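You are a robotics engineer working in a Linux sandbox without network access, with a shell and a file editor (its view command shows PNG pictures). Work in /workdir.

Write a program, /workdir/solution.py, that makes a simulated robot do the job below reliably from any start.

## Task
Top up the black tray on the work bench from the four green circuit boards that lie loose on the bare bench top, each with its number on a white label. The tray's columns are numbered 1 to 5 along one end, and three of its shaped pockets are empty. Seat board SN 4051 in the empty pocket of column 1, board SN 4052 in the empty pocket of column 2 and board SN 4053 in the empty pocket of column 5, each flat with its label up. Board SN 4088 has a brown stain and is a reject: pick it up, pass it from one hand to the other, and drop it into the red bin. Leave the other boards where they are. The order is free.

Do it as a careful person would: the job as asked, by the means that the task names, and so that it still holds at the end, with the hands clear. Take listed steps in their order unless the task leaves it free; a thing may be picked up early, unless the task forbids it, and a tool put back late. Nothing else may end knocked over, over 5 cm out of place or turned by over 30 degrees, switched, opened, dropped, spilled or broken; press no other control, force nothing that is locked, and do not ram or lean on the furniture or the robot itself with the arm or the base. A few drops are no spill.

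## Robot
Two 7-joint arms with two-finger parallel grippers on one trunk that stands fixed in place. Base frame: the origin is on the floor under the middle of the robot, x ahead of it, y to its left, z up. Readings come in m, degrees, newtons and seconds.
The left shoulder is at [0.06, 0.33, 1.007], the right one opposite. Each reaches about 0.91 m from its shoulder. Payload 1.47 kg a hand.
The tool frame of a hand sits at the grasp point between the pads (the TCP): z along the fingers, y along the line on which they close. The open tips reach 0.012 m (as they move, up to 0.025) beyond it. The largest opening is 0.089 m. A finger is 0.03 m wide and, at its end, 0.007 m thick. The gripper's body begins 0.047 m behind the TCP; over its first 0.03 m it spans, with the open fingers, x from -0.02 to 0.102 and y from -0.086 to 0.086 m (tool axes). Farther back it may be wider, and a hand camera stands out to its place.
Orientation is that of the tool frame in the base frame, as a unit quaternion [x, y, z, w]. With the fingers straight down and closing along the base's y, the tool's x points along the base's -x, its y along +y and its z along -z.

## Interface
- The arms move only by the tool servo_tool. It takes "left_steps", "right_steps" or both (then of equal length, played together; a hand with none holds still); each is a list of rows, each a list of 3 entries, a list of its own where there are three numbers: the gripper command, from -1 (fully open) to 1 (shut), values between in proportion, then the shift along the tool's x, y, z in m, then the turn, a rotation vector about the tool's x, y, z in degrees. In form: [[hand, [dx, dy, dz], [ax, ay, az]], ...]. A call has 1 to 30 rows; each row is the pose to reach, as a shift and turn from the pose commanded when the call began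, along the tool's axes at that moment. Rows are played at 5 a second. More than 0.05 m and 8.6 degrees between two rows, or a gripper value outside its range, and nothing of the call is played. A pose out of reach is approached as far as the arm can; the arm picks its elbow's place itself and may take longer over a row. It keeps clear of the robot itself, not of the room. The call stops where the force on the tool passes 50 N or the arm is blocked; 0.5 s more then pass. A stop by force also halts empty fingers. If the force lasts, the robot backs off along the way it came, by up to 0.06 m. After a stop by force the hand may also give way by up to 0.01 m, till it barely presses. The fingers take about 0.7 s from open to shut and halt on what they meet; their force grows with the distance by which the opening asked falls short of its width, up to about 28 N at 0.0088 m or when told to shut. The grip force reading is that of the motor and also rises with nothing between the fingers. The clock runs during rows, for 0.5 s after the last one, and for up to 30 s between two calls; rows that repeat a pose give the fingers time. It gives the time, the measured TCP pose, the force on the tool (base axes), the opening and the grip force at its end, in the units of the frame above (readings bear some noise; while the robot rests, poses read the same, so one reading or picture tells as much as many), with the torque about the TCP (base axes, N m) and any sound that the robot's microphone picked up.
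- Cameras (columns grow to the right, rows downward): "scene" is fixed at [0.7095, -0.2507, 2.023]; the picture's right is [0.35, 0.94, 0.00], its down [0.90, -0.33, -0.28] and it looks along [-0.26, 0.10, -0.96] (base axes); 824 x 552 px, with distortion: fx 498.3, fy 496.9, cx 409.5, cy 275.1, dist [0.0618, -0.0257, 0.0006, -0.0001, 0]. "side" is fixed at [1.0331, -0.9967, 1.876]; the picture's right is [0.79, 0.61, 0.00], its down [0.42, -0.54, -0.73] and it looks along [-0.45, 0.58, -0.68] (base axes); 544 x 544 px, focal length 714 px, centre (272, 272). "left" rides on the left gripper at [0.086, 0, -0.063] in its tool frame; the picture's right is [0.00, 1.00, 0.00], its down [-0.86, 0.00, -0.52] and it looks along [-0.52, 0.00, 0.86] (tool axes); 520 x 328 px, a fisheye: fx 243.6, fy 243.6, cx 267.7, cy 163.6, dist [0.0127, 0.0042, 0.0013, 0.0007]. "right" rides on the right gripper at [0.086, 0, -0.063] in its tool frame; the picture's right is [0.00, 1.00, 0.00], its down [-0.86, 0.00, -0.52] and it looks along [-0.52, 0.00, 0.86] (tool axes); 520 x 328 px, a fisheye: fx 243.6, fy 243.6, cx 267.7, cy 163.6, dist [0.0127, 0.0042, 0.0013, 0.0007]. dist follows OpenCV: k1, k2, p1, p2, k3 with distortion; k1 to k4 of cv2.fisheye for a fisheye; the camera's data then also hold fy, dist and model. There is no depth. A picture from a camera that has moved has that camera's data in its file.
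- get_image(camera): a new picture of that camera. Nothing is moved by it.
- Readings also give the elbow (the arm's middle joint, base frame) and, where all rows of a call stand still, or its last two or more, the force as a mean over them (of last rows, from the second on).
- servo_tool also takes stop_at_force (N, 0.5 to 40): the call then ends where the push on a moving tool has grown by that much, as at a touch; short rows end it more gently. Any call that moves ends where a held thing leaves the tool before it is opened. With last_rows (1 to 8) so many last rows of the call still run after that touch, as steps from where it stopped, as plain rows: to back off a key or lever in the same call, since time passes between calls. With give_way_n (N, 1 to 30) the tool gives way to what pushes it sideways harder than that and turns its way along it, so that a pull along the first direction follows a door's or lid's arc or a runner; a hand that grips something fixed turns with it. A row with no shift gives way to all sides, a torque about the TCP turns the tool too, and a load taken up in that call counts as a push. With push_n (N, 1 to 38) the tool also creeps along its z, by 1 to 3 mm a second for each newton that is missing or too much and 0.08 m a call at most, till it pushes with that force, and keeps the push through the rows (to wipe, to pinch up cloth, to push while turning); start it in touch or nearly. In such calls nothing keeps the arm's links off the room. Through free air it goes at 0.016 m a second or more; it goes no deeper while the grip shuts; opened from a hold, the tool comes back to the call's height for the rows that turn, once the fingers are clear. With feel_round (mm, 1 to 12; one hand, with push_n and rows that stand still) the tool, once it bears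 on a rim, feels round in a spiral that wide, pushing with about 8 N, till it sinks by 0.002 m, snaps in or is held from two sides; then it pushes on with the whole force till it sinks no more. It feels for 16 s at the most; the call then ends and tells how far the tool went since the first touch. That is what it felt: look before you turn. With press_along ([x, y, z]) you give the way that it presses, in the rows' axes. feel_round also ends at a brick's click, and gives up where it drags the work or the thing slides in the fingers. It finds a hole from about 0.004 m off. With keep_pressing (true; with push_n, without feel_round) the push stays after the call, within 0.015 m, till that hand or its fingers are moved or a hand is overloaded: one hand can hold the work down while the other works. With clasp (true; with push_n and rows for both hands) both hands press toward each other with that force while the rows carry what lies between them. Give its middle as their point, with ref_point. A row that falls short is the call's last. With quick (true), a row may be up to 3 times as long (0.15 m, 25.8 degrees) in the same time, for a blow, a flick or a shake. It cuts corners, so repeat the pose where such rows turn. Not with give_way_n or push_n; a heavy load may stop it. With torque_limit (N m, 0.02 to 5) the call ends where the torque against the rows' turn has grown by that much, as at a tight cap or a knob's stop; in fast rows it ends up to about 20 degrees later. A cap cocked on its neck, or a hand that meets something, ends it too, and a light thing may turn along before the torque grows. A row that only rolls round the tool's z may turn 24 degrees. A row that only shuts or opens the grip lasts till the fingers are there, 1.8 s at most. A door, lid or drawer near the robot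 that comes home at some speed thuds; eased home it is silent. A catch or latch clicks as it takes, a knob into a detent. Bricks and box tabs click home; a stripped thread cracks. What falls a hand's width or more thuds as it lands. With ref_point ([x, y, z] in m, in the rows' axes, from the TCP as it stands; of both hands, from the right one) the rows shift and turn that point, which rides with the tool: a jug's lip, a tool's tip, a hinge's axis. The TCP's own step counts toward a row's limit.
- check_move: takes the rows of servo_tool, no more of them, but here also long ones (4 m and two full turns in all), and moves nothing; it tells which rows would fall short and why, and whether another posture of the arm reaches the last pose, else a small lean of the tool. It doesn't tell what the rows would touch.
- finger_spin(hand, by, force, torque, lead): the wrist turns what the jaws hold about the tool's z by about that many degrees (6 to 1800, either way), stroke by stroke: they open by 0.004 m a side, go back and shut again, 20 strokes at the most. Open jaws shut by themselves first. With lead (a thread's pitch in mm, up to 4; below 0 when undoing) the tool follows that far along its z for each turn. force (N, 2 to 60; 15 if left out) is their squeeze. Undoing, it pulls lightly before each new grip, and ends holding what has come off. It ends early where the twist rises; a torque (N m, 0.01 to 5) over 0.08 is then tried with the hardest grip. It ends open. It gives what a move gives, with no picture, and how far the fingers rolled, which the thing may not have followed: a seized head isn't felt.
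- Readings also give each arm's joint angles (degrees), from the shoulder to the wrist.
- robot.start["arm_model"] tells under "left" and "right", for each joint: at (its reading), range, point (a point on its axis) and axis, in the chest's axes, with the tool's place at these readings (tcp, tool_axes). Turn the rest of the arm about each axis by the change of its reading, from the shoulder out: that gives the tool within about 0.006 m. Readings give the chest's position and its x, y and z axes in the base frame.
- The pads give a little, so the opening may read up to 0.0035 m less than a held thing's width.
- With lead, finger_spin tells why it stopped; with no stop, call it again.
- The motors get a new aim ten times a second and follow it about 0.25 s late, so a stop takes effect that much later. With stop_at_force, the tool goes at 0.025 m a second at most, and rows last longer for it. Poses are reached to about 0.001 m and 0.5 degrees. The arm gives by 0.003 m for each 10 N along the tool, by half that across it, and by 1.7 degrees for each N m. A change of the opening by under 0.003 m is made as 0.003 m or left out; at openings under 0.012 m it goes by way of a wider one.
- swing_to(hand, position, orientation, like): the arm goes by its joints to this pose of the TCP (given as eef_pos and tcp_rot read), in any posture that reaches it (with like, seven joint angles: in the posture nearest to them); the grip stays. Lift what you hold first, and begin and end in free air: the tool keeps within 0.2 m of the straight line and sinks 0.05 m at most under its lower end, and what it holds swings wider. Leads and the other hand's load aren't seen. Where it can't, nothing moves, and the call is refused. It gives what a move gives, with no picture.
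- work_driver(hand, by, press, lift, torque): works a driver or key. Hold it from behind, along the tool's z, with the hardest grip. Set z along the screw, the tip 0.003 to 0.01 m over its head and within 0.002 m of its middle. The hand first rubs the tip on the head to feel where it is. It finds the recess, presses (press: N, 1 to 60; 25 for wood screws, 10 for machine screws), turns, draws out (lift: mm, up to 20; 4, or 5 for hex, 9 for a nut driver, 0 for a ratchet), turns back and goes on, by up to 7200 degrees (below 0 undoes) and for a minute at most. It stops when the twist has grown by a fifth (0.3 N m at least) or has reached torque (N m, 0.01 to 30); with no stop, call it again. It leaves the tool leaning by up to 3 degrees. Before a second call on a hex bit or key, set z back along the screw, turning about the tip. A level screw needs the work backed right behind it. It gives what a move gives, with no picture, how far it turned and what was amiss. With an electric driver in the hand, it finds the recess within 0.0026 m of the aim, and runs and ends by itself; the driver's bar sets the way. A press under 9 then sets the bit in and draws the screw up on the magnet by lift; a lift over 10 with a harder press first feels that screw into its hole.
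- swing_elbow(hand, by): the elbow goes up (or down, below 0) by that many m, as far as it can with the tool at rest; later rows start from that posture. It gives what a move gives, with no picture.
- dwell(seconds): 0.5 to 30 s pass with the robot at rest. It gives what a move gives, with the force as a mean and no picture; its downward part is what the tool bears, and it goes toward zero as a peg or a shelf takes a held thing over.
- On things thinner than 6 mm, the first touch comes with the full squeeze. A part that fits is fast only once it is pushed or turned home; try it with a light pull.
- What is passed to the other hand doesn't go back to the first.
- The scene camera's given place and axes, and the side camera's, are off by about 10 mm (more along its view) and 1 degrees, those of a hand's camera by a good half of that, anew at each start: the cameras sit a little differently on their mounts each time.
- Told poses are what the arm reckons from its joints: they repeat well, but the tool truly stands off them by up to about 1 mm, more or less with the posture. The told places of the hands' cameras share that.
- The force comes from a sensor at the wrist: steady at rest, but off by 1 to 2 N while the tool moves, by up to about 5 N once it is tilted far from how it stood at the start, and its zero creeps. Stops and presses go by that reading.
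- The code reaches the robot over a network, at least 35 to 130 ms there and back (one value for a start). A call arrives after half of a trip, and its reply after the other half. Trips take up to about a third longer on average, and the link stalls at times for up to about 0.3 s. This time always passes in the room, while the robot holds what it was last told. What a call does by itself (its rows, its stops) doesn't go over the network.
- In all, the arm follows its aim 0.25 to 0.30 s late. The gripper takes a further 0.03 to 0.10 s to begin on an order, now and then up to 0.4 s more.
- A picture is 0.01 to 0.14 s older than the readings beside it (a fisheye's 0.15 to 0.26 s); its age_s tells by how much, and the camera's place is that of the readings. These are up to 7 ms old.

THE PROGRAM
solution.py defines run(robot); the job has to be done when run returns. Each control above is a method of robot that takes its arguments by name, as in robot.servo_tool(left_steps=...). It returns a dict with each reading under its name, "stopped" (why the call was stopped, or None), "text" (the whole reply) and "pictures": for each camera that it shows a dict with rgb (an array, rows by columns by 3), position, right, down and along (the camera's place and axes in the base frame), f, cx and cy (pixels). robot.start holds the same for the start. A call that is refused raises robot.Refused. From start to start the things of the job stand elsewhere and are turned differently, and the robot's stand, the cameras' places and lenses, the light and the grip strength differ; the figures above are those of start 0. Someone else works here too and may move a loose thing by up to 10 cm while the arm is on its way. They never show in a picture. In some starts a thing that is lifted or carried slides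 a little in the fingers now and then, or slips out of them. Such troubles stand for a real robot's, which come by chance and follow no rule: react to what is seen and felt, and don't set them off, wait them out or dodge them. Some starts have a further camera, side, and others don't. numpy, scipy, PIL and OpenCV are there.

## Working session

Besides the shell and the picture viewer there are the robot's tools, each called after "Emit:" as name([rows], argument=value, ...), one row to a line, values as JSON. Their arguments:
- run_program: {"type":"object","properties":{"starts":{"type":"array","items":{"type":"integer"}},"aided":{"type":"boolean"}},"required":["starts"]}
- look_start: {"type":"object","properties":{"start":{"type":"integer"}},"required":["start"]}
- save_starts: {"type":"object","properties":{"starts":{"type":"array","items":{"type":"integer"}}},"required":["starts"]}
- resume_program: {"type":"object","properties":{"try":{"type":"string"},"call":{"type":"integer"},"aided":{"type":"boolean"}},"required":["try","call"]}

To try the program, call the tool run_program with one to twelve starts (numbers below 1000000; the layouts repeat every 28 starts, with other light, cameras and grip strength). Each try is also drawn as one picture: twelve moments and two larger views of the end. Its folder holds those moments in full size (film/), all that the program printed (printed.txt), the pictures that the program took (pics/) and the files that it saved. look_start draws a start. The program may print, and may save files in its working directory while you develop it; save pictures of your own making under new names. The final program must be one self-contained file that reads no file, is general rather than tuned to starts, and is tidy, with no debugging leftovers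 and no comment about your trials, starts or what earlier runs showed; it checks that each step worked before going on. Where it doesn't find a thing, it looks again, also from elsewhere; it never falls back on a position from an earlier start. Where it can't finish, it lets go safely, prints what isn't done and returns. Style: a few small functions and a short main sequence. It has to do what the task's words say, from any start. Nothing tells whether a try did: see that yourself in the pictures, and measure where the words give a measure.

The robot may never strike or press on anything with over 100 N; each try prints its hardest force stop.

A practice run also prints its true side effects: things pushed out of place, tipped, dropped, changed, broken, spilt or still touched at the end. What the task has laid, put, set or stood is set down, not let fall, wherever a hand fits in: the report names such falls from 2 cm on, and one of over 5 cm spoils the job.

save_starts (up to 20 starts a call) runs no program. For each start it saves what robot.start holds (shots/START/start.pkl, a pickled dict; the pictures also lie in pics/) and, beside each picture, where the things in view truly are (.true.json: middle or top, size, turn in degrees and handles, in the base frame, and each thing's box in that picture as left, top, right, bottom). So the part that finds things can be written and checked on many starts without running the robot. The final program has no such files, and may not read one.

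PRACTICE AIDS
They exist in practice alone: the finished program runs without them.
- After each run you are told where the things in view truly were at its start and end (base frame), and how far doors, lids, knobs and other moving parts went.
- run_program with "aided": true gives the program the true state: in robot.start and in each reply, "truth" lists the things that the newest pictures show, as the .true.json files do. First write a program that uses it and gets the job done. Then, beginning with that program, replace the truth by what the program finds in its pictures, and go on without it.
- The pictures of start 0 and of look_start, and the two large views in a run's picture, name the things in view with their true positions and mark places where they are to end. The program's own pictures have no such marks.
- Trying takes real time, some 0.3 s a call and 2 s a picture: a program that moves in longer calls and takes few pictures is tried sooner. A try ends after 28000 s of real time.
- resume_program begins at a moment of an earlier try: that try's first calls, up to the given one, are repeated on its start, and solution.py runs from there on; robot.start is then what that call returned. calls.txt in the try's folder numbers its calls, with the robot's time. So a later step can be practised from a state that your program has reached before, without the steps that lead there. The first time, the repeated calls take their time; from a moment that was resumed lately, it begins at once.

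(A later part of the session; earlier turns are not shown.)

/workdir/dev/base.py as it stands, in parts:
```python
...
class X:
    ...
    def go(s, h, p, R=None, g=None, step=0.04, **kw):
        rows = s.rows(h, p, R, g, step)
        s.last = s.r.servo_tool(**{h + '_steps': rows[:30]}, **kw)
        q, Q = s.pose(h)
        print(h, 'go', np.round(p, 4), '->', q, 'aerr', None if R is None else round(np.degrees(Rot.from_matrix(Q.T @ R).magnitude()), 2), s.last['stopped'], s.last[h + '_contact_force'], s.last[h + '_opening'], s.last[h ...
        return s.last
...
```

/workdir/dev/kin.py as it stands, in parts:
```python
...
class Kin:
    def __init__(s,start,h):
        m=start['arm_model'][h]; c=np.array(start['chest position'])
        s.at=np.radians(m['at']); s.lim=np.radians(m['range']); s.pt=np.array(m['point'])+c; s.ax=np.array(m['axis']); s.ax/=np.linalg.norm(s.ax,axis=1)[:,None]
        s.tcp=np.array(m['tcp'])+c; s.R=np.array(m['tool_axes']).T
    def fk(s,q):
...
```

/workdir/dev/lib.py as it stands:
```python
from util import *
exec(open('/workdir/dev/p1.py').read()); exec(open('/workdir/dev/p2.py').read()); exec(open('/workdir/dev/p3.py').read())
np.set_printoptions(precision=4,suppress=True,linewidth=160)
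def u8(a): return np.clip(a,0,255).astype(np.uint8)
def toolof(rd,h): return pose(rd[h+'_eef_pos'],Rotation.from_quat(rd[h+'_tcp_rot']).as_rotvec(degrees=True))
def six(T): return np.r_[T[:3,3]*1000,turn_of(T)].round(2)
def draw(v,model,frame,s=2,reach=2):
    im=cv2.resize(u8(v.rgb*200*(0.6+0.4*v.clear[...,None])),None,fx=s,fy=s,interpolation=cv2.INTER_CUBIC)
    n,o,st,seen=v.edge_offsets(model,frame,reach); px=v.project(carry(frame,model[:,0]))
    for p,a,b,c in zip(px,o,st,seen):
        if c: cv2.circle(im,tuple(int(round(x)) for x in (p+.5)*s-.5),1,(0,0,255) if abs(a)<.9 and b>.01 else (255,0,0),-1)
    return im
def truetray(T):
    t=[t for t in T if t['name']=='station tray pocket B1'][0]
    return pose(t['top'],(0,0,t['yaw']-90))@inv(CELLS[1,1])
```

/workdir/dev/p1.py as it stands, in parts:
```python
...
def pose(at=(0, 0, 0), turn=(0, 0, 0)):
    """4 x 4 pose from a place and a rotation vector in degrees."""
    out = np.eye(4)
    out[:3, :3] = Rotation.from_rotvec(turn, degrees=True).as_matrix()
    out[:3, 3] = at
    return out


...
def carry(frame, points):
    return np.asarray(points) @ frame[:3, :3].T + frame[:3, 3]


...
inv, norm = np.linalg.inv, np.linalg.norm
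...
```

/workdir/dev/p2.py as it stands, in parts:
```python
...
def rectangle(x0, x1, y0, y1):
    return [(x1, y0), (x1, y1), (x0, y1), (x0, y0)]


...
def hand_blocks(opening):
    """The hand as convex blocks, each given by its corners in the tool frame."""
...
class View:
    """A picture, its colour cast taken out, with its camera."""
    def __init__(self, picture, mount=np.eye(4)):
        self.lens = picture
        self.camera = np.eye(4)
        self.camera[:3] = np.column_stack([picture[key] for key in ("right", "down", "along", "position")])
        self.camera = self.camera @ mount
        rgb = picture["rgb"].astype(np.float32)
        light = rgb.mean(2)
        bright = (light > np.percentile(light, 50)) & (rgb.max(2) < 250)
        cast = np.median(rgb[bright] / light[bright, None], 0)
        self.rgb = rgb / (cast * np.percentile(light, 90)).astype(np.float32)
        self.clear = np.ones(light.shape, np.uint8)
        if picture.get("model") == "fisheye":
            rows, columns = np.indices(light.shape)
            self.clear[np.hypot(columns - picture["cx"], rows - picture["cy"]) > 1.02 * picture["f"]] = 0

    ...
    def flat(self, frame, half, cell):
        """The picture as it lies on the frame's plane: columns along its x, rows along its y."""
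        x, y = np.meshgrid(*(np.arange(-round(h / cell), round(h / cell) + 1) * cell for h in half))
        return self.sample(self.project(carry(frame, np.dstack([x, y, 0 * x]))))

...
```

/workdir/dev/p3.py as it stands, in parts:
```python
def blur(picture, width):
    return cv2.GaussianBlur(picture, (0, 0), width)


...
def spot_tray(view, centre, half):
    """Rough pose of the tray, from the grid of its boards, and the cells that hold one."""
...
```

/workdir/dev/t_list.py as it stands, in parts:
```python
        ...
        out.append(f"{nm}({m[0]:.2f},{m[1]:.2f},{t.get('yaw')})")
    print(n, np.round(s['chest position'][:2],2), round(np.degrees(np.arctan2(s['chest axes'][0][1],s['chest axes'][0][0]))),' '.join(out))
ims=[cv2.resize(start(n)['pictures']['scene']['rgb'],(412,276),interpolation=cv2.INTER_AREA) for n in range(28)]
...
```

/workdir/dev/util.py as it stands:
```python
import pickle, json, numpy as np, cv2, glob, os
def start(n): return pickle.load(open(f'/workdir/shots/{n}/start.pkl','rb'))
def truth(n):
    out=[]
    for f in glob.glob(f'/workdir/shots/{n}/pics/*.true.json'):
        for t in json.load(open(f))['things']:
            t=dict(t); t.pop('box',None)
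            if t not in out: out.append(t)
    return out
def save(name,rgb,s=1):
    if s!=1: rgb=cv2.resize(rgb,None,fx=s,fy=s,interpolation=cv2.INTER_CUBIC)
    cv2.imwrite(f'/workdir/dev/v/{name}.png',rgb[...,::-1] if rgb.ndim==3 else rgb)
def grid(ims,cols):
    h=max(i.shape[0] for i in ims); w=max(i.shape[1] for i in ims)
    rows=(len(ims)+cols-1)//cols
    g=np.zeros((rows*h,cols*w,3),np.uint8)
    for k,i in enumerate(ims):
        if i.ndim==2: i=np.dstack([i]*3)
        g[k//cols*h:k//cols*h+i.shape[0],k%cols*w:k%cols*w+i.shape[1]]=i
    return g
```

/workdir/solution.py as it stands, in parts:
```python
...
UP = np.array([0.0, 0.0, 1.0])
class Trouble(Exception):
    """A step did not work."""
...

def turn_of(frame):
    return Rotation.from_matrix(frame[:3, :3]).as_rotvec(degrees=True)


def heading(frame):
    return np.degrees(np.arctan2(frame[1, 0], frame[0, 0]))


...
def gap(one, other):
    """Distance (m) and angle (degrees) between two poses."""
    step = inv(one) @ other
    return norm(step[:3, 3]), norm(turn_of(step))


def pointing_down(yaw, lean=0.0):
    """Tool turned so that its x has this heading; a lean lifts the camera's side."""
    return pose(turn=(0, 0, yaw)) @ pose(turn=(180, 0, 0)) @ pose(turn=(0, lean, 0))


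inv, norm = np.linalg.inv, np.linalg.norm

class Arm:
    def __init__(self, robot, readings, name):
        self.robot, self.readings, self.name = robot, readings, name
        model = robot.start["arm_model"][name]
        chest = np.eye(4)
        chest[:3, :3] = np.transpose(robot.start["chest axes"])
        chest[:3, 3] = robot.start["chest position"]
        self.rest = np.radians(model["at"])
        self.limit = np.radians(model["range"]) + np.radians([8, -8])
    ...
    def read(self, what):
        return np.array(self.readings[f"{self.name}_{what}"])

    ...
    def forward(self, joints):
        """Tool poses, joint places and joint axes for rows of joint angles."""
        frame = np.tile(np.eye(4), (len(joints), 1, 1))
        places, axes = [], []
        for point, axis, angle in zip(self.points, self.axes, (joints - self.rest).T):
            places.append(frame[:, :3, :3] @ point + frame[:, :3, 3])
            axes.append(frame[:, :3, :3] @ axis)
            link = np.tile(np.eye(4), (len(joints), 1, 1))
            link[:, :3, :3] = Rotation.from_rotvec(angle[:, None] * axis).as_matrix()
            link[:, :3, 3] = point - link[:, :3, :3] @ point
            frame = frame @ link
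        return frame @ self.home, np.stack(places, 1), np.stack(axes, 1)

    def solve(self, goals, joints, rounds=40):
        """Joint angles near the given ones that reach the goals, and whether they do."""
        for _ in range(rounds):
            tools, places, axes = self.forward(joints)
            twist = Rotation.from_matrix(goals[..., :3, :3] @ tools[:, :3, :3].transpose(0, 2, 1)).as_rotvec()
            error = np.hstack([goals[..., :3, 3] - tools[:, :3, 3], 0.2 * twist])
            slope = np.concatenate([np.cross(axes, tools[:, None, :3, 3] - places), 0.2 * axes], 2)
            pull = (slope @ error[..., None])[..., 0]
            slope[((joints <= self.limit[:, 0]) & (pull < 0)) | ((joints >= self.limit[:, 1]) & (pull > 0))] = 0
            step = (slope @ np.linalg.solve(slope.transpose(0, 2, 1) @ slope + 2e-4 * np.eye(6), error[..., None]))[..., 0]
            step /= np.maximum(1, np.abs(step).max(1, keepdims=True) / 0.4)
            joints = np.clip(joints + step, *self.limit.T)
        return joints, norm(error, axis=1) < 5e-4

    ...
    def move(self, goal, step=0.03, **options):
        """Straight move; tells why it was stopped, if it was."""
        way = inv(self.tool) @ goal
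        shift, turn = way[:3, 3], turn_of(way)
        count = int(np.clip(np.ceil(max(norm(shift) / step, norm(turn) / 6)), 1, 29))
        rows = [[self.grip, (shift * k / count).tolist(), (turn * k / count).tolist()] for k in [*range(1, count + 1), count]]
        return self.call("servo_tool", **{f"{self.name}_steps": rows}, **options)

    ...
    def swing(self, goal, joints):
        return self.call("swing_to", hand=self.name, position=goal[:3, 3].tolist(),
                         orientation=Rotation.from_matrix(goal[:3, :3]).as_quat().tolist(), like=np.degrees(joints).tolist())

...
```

View /workdir/dev/v/g.png

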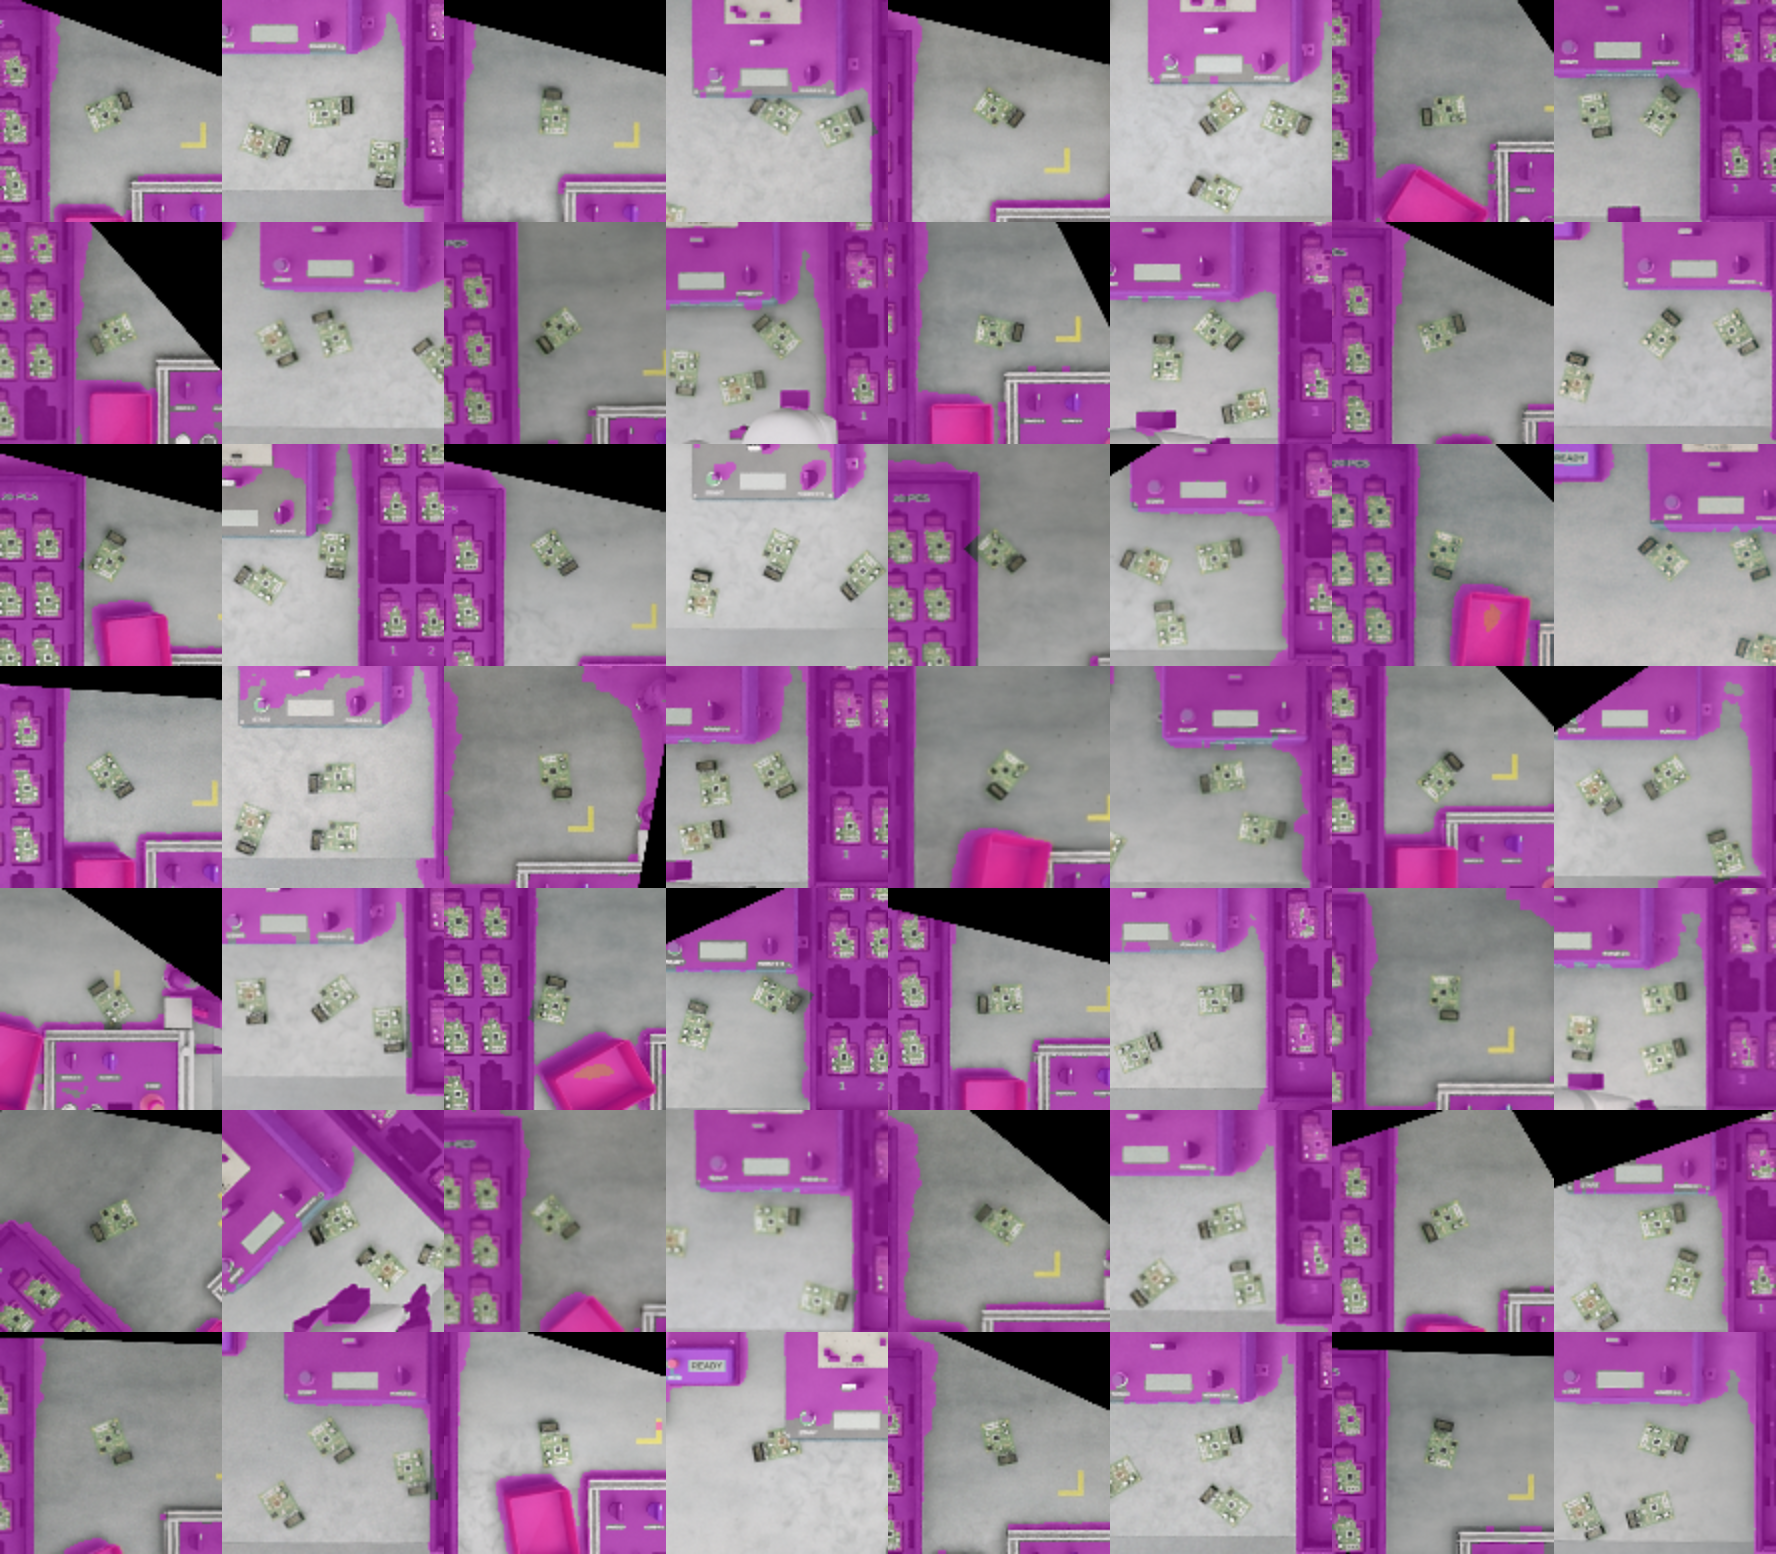

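```bash
cd /workdir/dev; cat > t_hand.py <<'E'
from lib import *
L=pickle.load(open('/workdir/runs/005_start0/log.pkl','rb'))
ims=[]
for tag,cam,pic,rd,tr in L:
    if tag not in('other',): continue
    v=View(pic); T=toolof(rd,'left'); print(rd['left_opening'])
    fl,_=v.flat(T@pose((0.016,0,-0.08),(0,-90,0)),(0.13,0.1),0.0004)
    im=u8(fl**0.6*220)
    for b in hand_blocks(rd['left_opening']):
        pts=np.int32(np.c_[(b[:,2]+0.08)/0.0004+325,b[:,1]/0.0004+250])
        cv2.polylines(im,[cv2.convexHull(pts)],True,(255,0,0),1)
    ims.append(im)
    ims.append(u8(cv2.resize(v.rgb.clip(0)**0.6*220,None,fx=1.25,fy=1.25)))
save('g',grid(ims,2))
E
python t_hand.py
```

```text
0.0497
0.0497
```

View /workdir/dev/v/g.png

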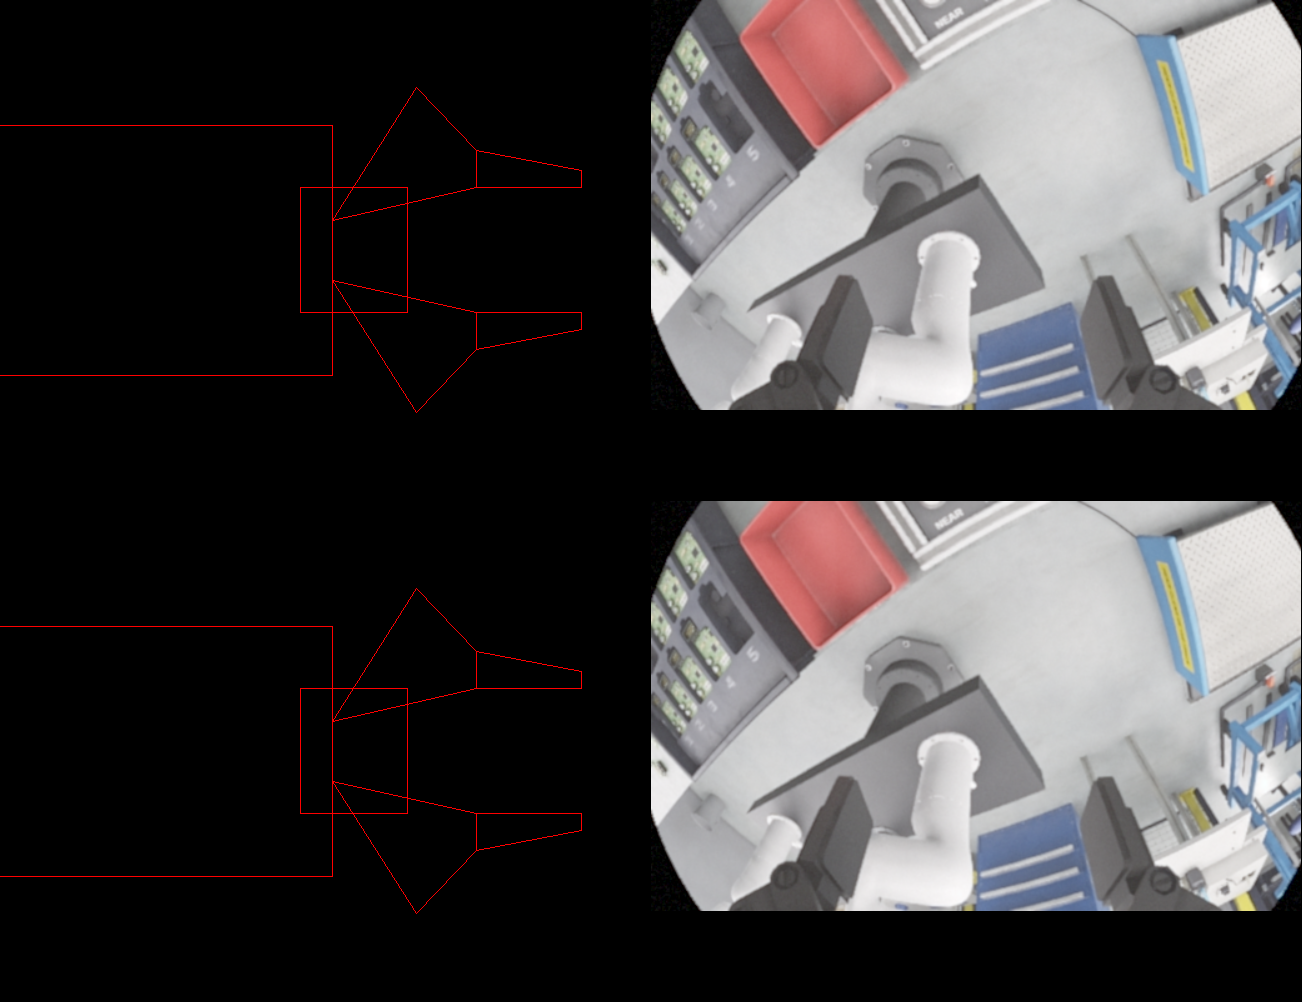

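```bash
cd /workdir/dev; python - <<'E'
from lib import *
s=start(0)
for h in('left','right'):
    m=s['arm_model'][h]
    print(h); 
    for k in ('at','range','point','axis'): print(k,np.round(m[k],3).tolist())
E
cat /workdir/runs/005_start0/printed.txt | head -50; ls /workdir/runs/005_start0
```

```text
left
at [40.54, -10.91, -4.56, 86.95, -0.91, 104.02, -144.25]
range [[-175.0, 175.0], [-116.0, 118.0], [-175.0, 175.0], [-3.0, 181.0], [-175.0, 175.0], [-95.0, 178.0], [-175.0, 175.0]]
point [[0.06, 0.33, 0.0], [0.06, 0.33, 0.0], [0.018, 0.366, 0.288], [0.06, 0.336, 0.298], [0.315, 0.153, 0.455], [0.315, 0.153, 0.455], [0.376, 0.109, 0.358]]
axis [[0.0, 0.0, -1.0], [0.65, 0.76, 0.0], [0.144, -0.123, -0.982], [0.589, 0.808, -0.015], [-0.787, 0.568, -0.241], [0.586, 0.811, 0.0], [0.001, -0.001, 1.0]]
right
at [65.49, -30.1, -25.01, 110.08, -12.33, 97.42, -138.07]
range [[-175.0, 175.0], [-116.0, 118.0], [-175.0, 175.0], [-3.0, 181.0], [-175.0, 175.0], [-95.0, 178.0], [-175.0, 175.0]]
point [[0.06, -0.33, 0.0], [0.06, -0.33, 0.0], [-0.001, -0.464, 0.254], [0.036, -0.435, 0.277], [0.293, -0.228, 0.397], [0.293, -0.228, 0.397], [0.35, -0.177, 0.3]]
axis [[0.0, 0.0, 1.0], [-0.91, 0.415, 0.0], [-0.208, -0.456, 0.865], [-0.673, 0.709, 0.212], [0.738, 0.662, 0.13], [-0.668, 0.744, 0.0], [0.0, 0.001, -1.0]]
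right [ 0.3  -0.55  1.15] [1.00e-04 1.16e-01] None dq 1.7 4.3
left [0.4759 0.2503 0.9644] [0.0013 0.2777] None dq 0.4 10.6
left [0.5452 0.225  0.9816] [0.0009 0.1621] None dq 1.6 15.0
left [0.4998 0.2319 0.9644] [0.0005 0.1287] None dq 2.0 20.1
left [0.5416 0.2336 0.9816] [0.0011 0.3253] None dq 2.9 24.3
left [0.5297 0.2359 0.9644] [3.00e-04 3.95e-01] None dq 1.5 29.0
left [0.533  0.2372 0.9816] [0.0007 0.1811] None dq 2.7 32.8
left [0.5481 0.2598 0.9644] [0.0008 0.2303] None dq 1.5 37.3
left [0.5244 0.2336 0.9816] [0.0013 0.2577] None dq 4.3 41.6
left [0.5441 0.2897 0.9644] [0.0005 0.2815] None dq 2.2 50.4
left [0.5208 0.225  0.9816] [0.0008 0.4132] None dq 1.0 55.0
left [0.5202 0.3081 0.9644] [0.0008 0.3319] None dq 1.9 60.1
left [0.5244 0.2164 0.9816] [0.0004 0.2678] None dq 13.3 63.7
left [0.4903 0.3041 0.9644] [0.0008 0.2878] None dq 0.5 67.5
left [0.533  0.2128 0.9816] [0.0012 0.2563] None dq 6.6 71.4
left [0.4719 0.2802 0.9644] [3.00e-04 4.59e-01] None dq 0.4 75.7
left [0.5416 0.2164 0.9816] [0.0002 0.1797] None dq 0.8 79.7
left [ 0.5162 -0.0205  1.0204] [0.0011 0.1592] None dq 13.4 83.6
left [ 0.5795 -0.0144  0.9804] [0.0005 0.0799] None dq 1.0 86.0
left [ 0.5397 -0.0579  1.0256] [1.000e-04 4.418e-01] None dq 1.4 91.1
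left [ 0.5603 -0.0221  1.0256] [0.001  0.3686] None dq 5.0 97.0
left [ 0.5326 -0.04    1.0262] [0.0007 0.4862] None dq 3.4 99.7
left [ 0.5179 -0.0815  1.1204] [0.0005 0.3028] None dq 1.8 104.7
left [ 0.5674 -0.04    1.0262] [0.0004 0.3624] None dq 3.7 107.3
left [0.5    0.0396 0.9904] [0.0013 0.3624] None dq 3.2 111.5
left [ 0.42 -0.04  0.96] [0.0006 0.3801] None dq 0.3 118.7
TOUCH plate [ 0.42   -0.0398  0.9494] [ 0.1 -0.1  0.6]
left [ 0.6   -0.005  0.96 ] [0.0005 0.2292] None dq 2.1 127.5
TOUCH pocket [ 0.5995 -0.005   0.9354] [0.2 0.4 0.4]
left [ 0.552 -0.03   0.96 ] [0.0005 0.2292] None dq 0.7 136.6
TOUCH plate [ 0.552  -0.0301  0.9496] [0.3 0.2 0.5]
left [ 0.535 -0.068  0.97 ] [0.0009 0.1621] None dq 0.8 144.8
TOUCH conn [ 0.5349 -0.0675  0.9496] [0.8 0.2 0.5]
left [0.45  0.052 1.   ] [0.0011 0.4725] None dq 2.4 153.8
TOUCH wall [0.4496 0.0513 0.9794] [0.5 0.  0.7]
left [0.5  0.15 0.93] [0.0006 0.4132] None dq 5.4 162.9
TOUCH bench [0.4999 0.1497 0.9178] [0.2 0.3 0.5]
left [0.47 0.48 1.  ] [0.0012 0.1341] None dq 0.6 171.1
left [ 0.45 -0.05  1.15] [0.0003 0.1621] None dq 68.2 184.8
unreachable [ 0.52 -0.13  1.3 ]
unreachable [ 0.45 -0.07  1.33]
calls.txt
film
film.png
log.pkl
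pics
printed.txt
solution.py
```

```bash
cd /workdir/dev; cat > t_free.py <<'E'
from lib import *
ims=[]
for n in range(0,28):
    s=start(n); T=truth(n); v=View(s['pictures']['scene'])
    tray,full=spot_tray(v,np.array((0.55,0,0.9)),(0.6,0.95)); TF=truetray(T)
    v.camera=TF@inv(tray)@v.camera
    loose=[t for t in T if t['name']=='circuit board' and t['centre'][2]<0.9]
    loc=[carry(inv(TF),t['centre']) for t in loose]
    pick=[loose[int(np.argmax([l[1] for l in loc]))], loose[int(np.argmin([l[0]+(l[1]>0) for l in loc]))]]
    for t in pick:
        cell=0.004; F=pose((*t['centre'][:2],0.88))
        colours,seen=v.flat(F,(0.22,0.22),cell/2)
        red=np.log(blur(colours[...,0],1.2)[::2,::2].clip(0.03)); seen=seen[::2,::2]
        sharp=np.uint8(cv2.morphologyEx(red,cv2.MORPH_GRADIENT,np.ones((3,3)))>0.2)
        for b in loose:
            G=inv(F)@pose((*b['centre'][:2],0.88),(0,0,b['yaw']-90))
            cv2.fillPoly(sharp,[np.int32(np.round(carry(G,[(x,y,0) for x,y in rectangle(-.058,.054,-.038,.038)])[:,:2]/cell+55))],0)
        k=cv2.getStructuringElement(cv2.MORPH_ELLIPSE,(7,7))
        lab=cv2.connectedComponents(cv2.erode(1-sharp,k))[1]
        bare=cv2.dilate(np.uint8(lab==lab[55,55]),k)
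        bare=cv2.morphologyEx(bare,cv2.MORPH_CLOSE,np.ones((9,9)))
        im=u8(colours[::2,::2]*seen[...,None]*200); im[bare==0]=im[bare==0]*0.6+np.array([100,0,100])
        ims.append(cv2.resize(np.ascontiguousarray(im.transpose(1,0,2)[::-1,::-1]),None,fx=2,fy=2))
save('g',grid(ims,8))
E
python t_free.py
```

```text
(no output)
```

View /workdir/dev/v/g.png

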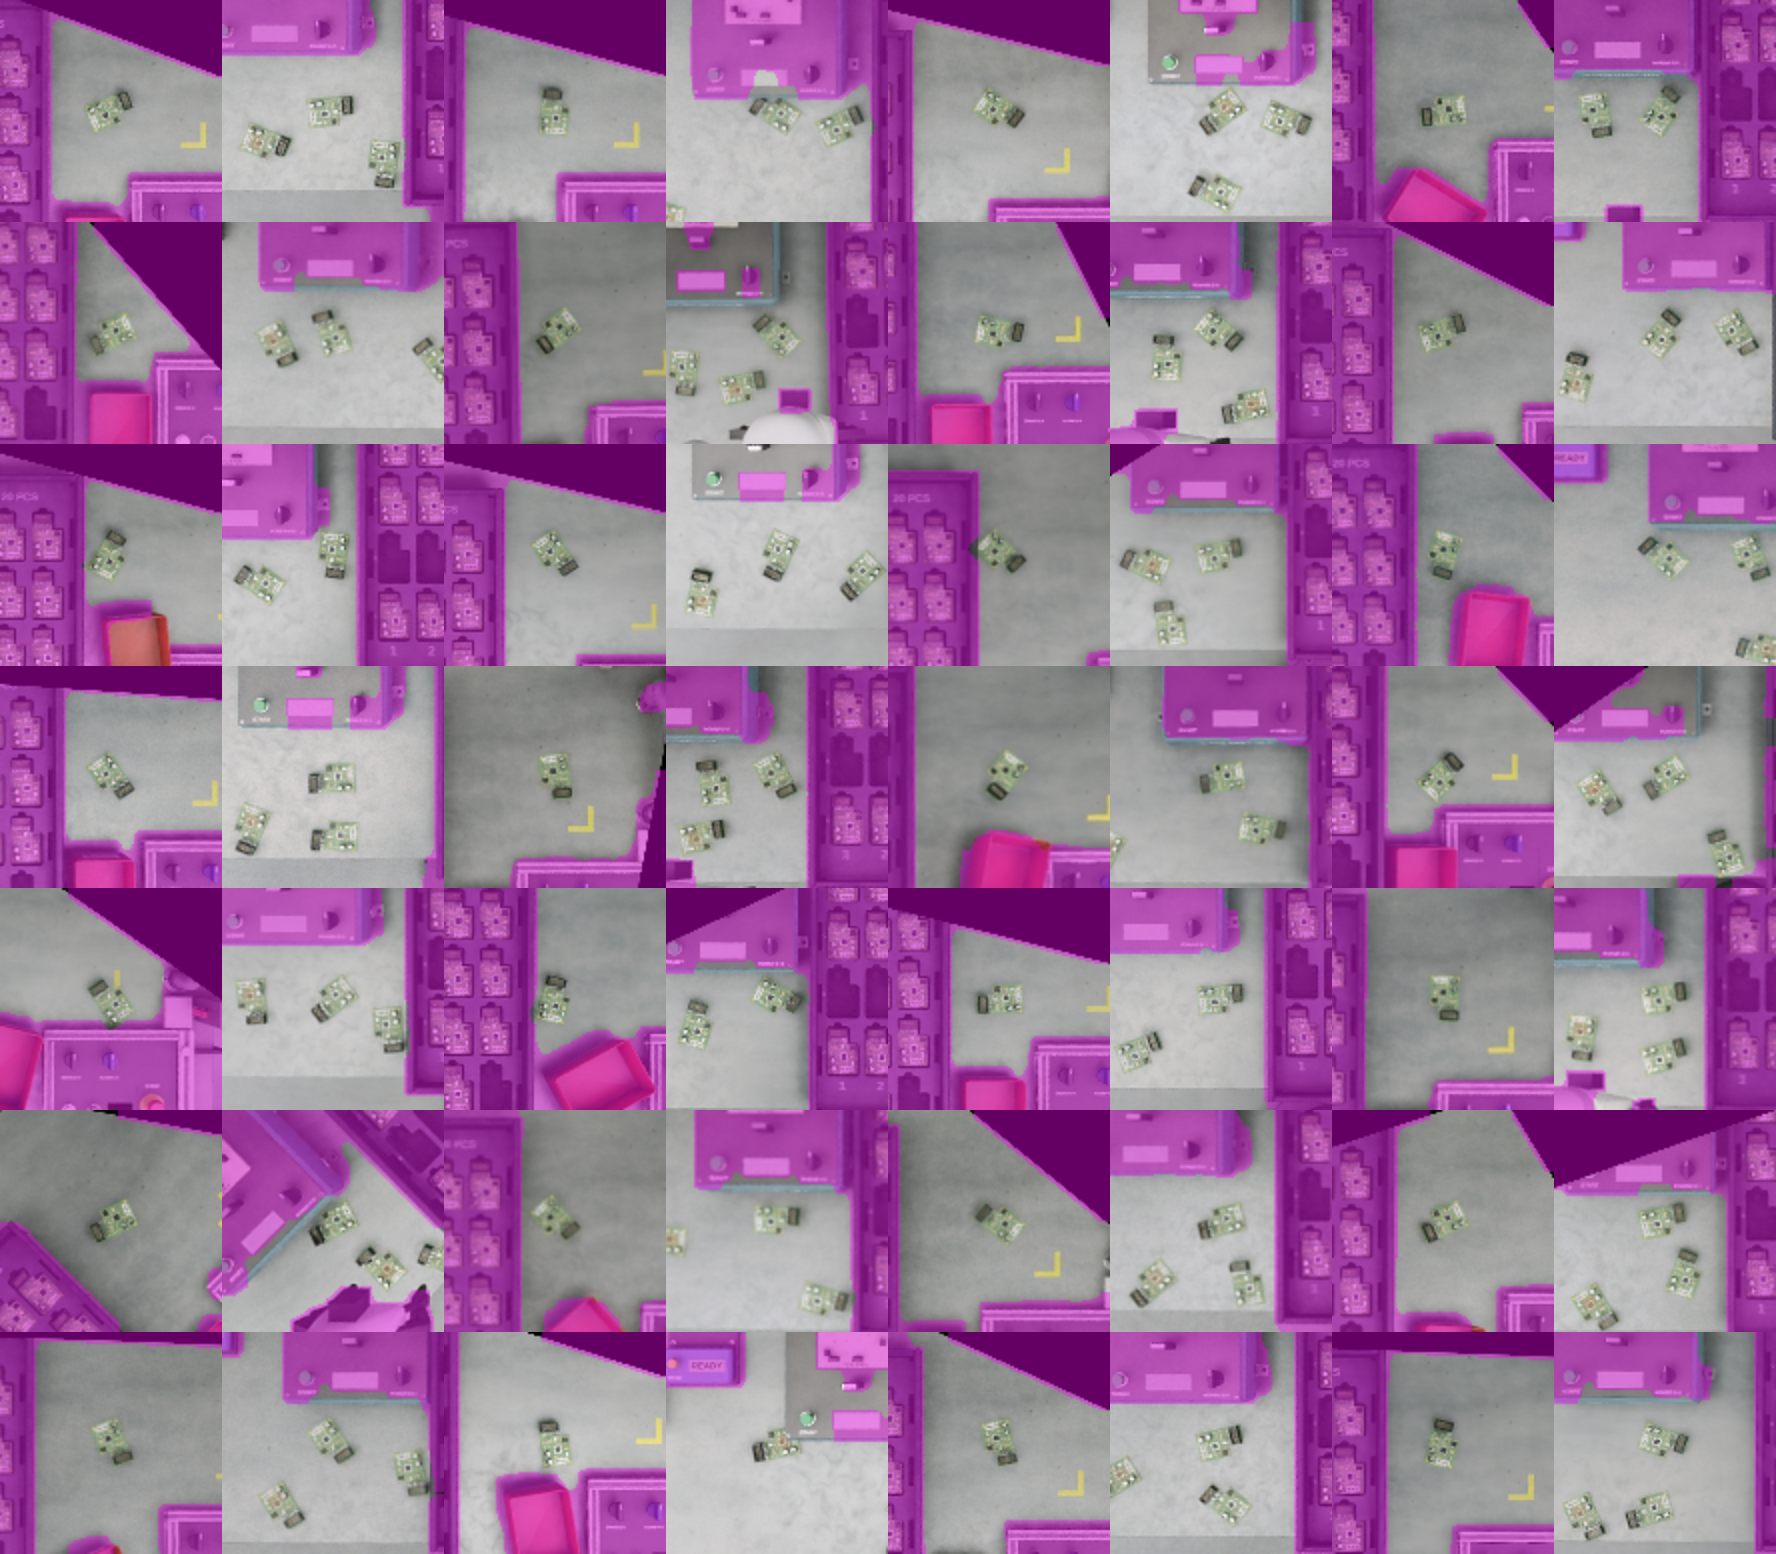

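```bash
cd /workdir/dev
python - <<'E'
s=open('p1.py').read()
head=s[:s.index('class Arm:')]
open('p0.py','w').write(head)
E
cat > p1.py <<'E'

# ---------------------------------------------------------------- moving

class Arm:
    """One arm: its readings, what it can reach, and its moves."""

    def __init__(self, robot, readings, name):
        self.robot, self.readings, self.name = robot, readings, name
        model = robot.start["arm_model"][name]
        chest = frame_of(*robot.start["chest axes"], robot.start["chest position"])
        self.rest = np.radians(model["at"])
        self.limit = np.radians(model["range"]) + np.radians([8, -8])
        self.points = carry(chest, model["point"])
        axes = np.array(model["axis"]) @ chest[:3, :3].T
        self.axes = axes / norm(axes, axis=1, keepdims=True)
        self.home = chest @ frame_of(*model["tool_axes"], model["tcp"])
        self.shoulder, self.sense = self.points[0], self.axes[0, 2]
        self.grip = -1.0

    def read(self, what):
        return np.array(self.readings[f"{self.name}_{what}"])

    @property
    def tool(self):
        return pose(self.read("eef_pos"), Rotation.from_quat(self.read("tcp_rot")).as_rotvec(degrees=True))

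    def polar(self, frame):
        """A tool pose as bearing, distance, height, two tilts and spin about the shoulder."""
        x, y = frame[:2, 3] - self.shoulder[:2]
        bearing = np.degrees(np.arctan2(y, x))
        local = pose(turn=-bearing * UP) @ frame
        axis = np.cross(local[:3, 2], UP)
        tilt = axis / (norm(axis) + 1e-9) * np.degrees(np.arctan2(norm(axis), -local[2, 2]))
        return np.array([bearing, np.hypot(x, y), frame[2, 3], *tilt[:2], heading(pose(turn=-tilt) @ local)])

    def placed(self, bearing, distance, height, roll, pitch, spin):
        return pose((*self.shoulder[:2], height), bearing * UP) @ pose((distance, 0, 0), (roll, pitch, 0)) @ pointing_down(spin)

    def forward(self, joints):
        """Tool poses, joint places and joint axes for rows of joint angles."""
        frame = np.tile(np.eye(4), (len(joints), 1, 1))
        places, axes = [], []
        for point, axis, angle in zip(self.points, self.axes, (joints - self.rest).T):
            places.append(frame[:, :3, :3] @ point + frame[:, :3, 3])
            axes.append(frame[:, :3, :3] @ axis)
            link = np.tile(np.eye(4), (len(joints), 1, 1))
            link[:, :3, :3] = Rotation.from_rotvec(angle[:, None] * axis).as_matrix()
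            link[:, :3, 3] = point - link[:, :3, :3] @ point
            frame = frame @ link
        return frame @ self.home, np.stack(places, 1), np.stack(axes, 1)

    def solve(self, goals, joints):
        """Joint angles near the given ones that reach the goals, and whether they do."""
        for _ in range(20):
            tools, places, axes = self.forward(joints)
            twist = Rotation.from_matrix(goals[:, :3, :3] @ tools[:, :3, :3].transpose(0, 2, 1)).as_rotvec()
            error = np.hstack([goals[:, :3, 3] - tools[:, :3, 3], 0.2 * twist])
            slope = np.concatenate([np.cross(axes, tools[:, None, :3, 3] - places), 0.2 * axes], 2)
            pull = (slope @ error[..., None])[..., 0]
            slope[((joints <= self.limit[:, 0]) & (pull < 0)) | ((joints >= self.limit[:, 1]) & (pull > 0))] = 0
            step = (slope @ np.linalg.solve(slope.transpose(0, 2, 1) @ slope + 2e-4 * np.eye(6), error[..., None]))[..., 0]
            joints = np.clip(joints + step / np.maximum(1, np.abs(step).max(1, keepdims=True) / 0.4), *self.limit.T)
        return joints, norm(error, axis=1) < 5e-4

    def postures(self, goals):
        """For each goal, how awkward its easiest elbow-up posture is (infinite if there is none), and that posture."""
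        seeds = [[self.sense * bearing - swivel, 30, swivel, 80, 0, 80, -self.sense * turn]
                 for bearing, *_, spin in map(self.polar, goals) for swivel in (-40, 0, 40) for turn in (spin, -spin)]
        joints, reached = self.solve(np.repeat(goals, 6, 0), np.radians(seeds))
        elbow = self.forward(joints)[1][:, 3, 2] - self.shoulder[2]
        room = np.minimum(joints - self.limit[:, 0], self.limit[:, 1] - joints).min(1)
        cost = 4 * np.maximum(0, 0.3 - room) + 3 * np.maximum(0, 0.9 - joints[:, 3]) + 0.3 * np.abs(joints[:, [2, 4]]).sum(1)
        cost = np.where(reached & (elbow > 0.08) & (joints[:, 3] > 0.52), cost, np.inf).reshape(-1, 6)
        return cost.min(1), np.degrees(joints[6 * np.arange(len(cost)) + cost.argmin(1)])

    def call(self, method, **arguments):
        reply = getattr(self.robot, method)(**arguments)
        self.readings.update(reply)
        return reply["stopped"]

    def rows(self, path):
        ways = inv(self.tool) @ np.array(path)
        return {f"{self.name}_steps": [[self.grip, way[:3, 3].tolist(), turn_of(way).tolist()] for way in ways]}

    def follow(self, path, **options):
        """Plays these poses; tells why it was stopped, if it was."""
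        for first in range(0, len(path), 20):
            stopped = self.call("servo_tool", **self.rows(path[first:first + 20]), **options)
            if stopped:
                return stopped
        return None

    def move(self, goal, step=0.03, **options):
        """Straight move; tells why it was stopped, if it was."""
        start = self.tool
        way = inv(start) @ goal
        count = int(max(norm(way[:3, 3]) / step, norm(turn_of(way)) / 6)) + 1
        return self.follow([start @ pose(way[:3, 3] * k / count, turn_of(way) * k / count) for k in range(1, count + 1)] + [goal], **options)

    def set_opening(self, width):
        self.grip = float(np.clip(1 - width / 0.0445, -1, 1))
        self.follow([self.tool] * 2)

    def arcs(self, goal, clear):
        """Ways round the shoulder to the goal that keep the last joint in its range, the likeliest first."""
        start, end = self.polar(self.tool), self.polar(goal)
        start[5] += 360 * np.round((-self.sense * self.read("joint angles")[6] - start[5]) / 360)
        likely = -self.sense * self.postures([goal])[1][0, 6]
        for end[5] in sorted(end[5] + np.array([-360, 0, 360]), key=lambda spin: abs(spin - likely))[:2]:
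            fine = [clear(self.placed(*between)) for between in np.linspace(start, end, 200)]
            steps = np.array([gap(one, other) for one, other in zip(fine, fine[1:])])
            rows = np.cumsum((steps / [0.035, 6.5]).max(1)).astype(int)
            yield [fine[k + 1] for k in np.flatnonzero(np.diff(rows, prepend=0))] + [goal] * 2

    def glide(self, goal, clear):
        """Goes to the goal through free air; clear lifts a pose above all that stands about."""
        for path in self.arcs(goal, clear):
            answer = self.robot.check_move(**self.rows(path[::-3][::-1]))
            if "every row is in reach" in answer["text"]:
                self.follow(path)
                break
            print('CHECK', answer["text"][:400])
        else:
            print('SWING')
            self.move(pose(0.07 * UP) @ self.tool)
            high = pose(0.07 * UP) @ goal
            self.call("swing_to", hand=self.name, position=high[:3, 3].tolist(), like=self.postures([goal])[1][0].tolist(),
                      orientation=Rotation.from_matrix(goal[:3, :3]).as_quat().tolist())
            self.move(goal)
        if np.any(np.array(gap(self.tool, goal)) > [0.01, 3]):
            raise Trouble(f"the {self.name} hand did not get there")
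E
python - <<'E'
s=open('/workdir/dev/p0.py').read()
s=s.replace('''def turn_of(frame):''','''def frame_of(x, y, z, at):
    return np.vstack([np.column_stack([x, y, z, at]), [0, 0, 0, 1]])


def turn_of(frame):''')
open('/workdir/dev/p0.py','w').write(s.rstrip()+'\n')
s=open('/workdir/dev/p2.py').read()
s=s.replace('''        self.camera = np.eye(4)
        self.camera[:3] = np.column_stack([picture[key] for key in ("right", "down", "along", "position")])
        self.camera = self.camera @ mount
''','''        self.camera = frame_of(*(picture[key] for key in ("right", "down", "along", "position"))) @ mount
''')
open('/workdir/dev/p2.py','w').write(s)
E
sed -i "s#exec(open('/workdir/dev/p1.py').read())#exec(open('/workdir/dev/p0.py').read()); exec(open('/workdir/dev/p1.py').read())#" lib.py
cat > t_ik.py <<'E'
from lib import *
import time
class R: start=start(0)
for h in ('left','right'):
    a=Arm(R,dict(R.start),h)
    print(a.polar(a.tool).round(2), gap(a.placed(*a.polar(a.tool)),a.tool))
    for tilt in ((0,0),(0,-20),(0,-40),(30,0),(-30,0),(0,30)):
        G=[a.placed(0,d,1.02,*tilt,sp) for d in (0.2,0.3,0.45,0.6,0.66,0.7,0.75,0.8,0.85) for sp in (0,90,150,180,-150,-90)]
        t0=time.time(); c,q=a.postures(G)
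        if h=='left': print(tilt,round(time.time()-t0,2)); print(c.reshape(9,6).T.round(1))
E
python t_ik.py
```

```text
[ -35.04    0.39    1.22    0.03    0.16 -145.07] (np.float64(2.2929868617541516e-16), np.float64(5.72958306461984e-08))
(0, 0) 0.07
[[0.  0.  0.  0.  0.5 inf inf inf inf]
 [0.  0.  0.  0.  0.5 inf inf inf inf]
 [0.  0.  0.  0.  0.5 inf inf inf inf]
 [0.4 0.4 1.6 1.6 2.3 inf inf inf inf]
 [0.  0.  0.  0.  0.5 inf inf inf inf]
 [0.  0.  0.  0.  0.5 inf inf inf inf]]
(0, -20) 0.06
[[0.6 0.  0.  0.  0.  0.  0.2 inf inf]
 [0.6 0.  0.  0.  0.  0.  0.2 inf inf]
 [0.6 0.  0.  0.  0.  0.  0.2 inf inf]
 [1.3 0.3 0.8 1.6 1.5 1.5 1.9 inf inf]
 [0.6 0.  0.  0.  0.  0.  0.2 inf inf]
 [0.6 0.  0.  0.  0.  0.  0.2 inf inf]]
(0, -40) 0.06
[[inf 1.2 0.  0.  0.  0.  0.  0.  inf]
 [inf 1.2 0.  0.  0.  0.  0.  0.  inf]
 [inf 1.4 0.  0.  0.  0.  0.  0.  inf]
 [inf 1.4 0.5 1.6 1.2 1.3 1.4 1.4 inf]
 [inf 1.4 0.  0.  0.  0.  0.  0.  inf]
 [inf 1.4 0.  0.  0.  0.  0.  0.  inf]]
(30, 0) 0.06
[[0.2 0.2 0.2 0.2 0.6 inf inf inf inf]
 [0.2 0.2 0.2 0.2 0.6 inf inf inf inf]
 [0.2 0.2 1.7 0.5 0.6 inf inf inf inf]
 [0.3 0.4 0.8 1.3 2.1 inf inf inf inf]
 [0.2 0.2 0.2 0.2 0.6 inf inf inf inf]
 [0.2 0.2 0.2 0.2 0.6 inf inf inf inf]]
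(-30, 0) 0.06
[[0.2 0.2 0.2 0.2 0.6 inf inf inf inf]
 [0.2 0.2 0.2 0.2 0.6 inf inf inf inf]
 [0.2 0.2 0.2 0.2 0.6 inf inf inf inf]
 [0.3 0.4 0.8 1.3 2.1 inf inf inf inf]
 [0.2 0.2 1.7 0.5 0.6 inf inf inf inf]
 [0.2 0.2 0.2 0.2 0.6 inf inf inf inf]]
(0, 30) 0.06
[[0.  0.  0.  inf inf inf inf inf inf]
 [0.  0.  0.  inf inf inf inf inf inf]
 [0.  0.  0.  inf inf inf inf inf inf]
 [1.3 1.6 1.5 inf inf inf inf inf inf]
 [0.  0.  0.  inf inf inf inf inf inf]
 [0.  0.  0.  inf inf inf inf inf inf]]
[ 27.81   0.33   1.16  -0.    -0.   152.08] (np.float64(5.551115123125783e-17), np.float64(1.1739126680673656e-14))
```

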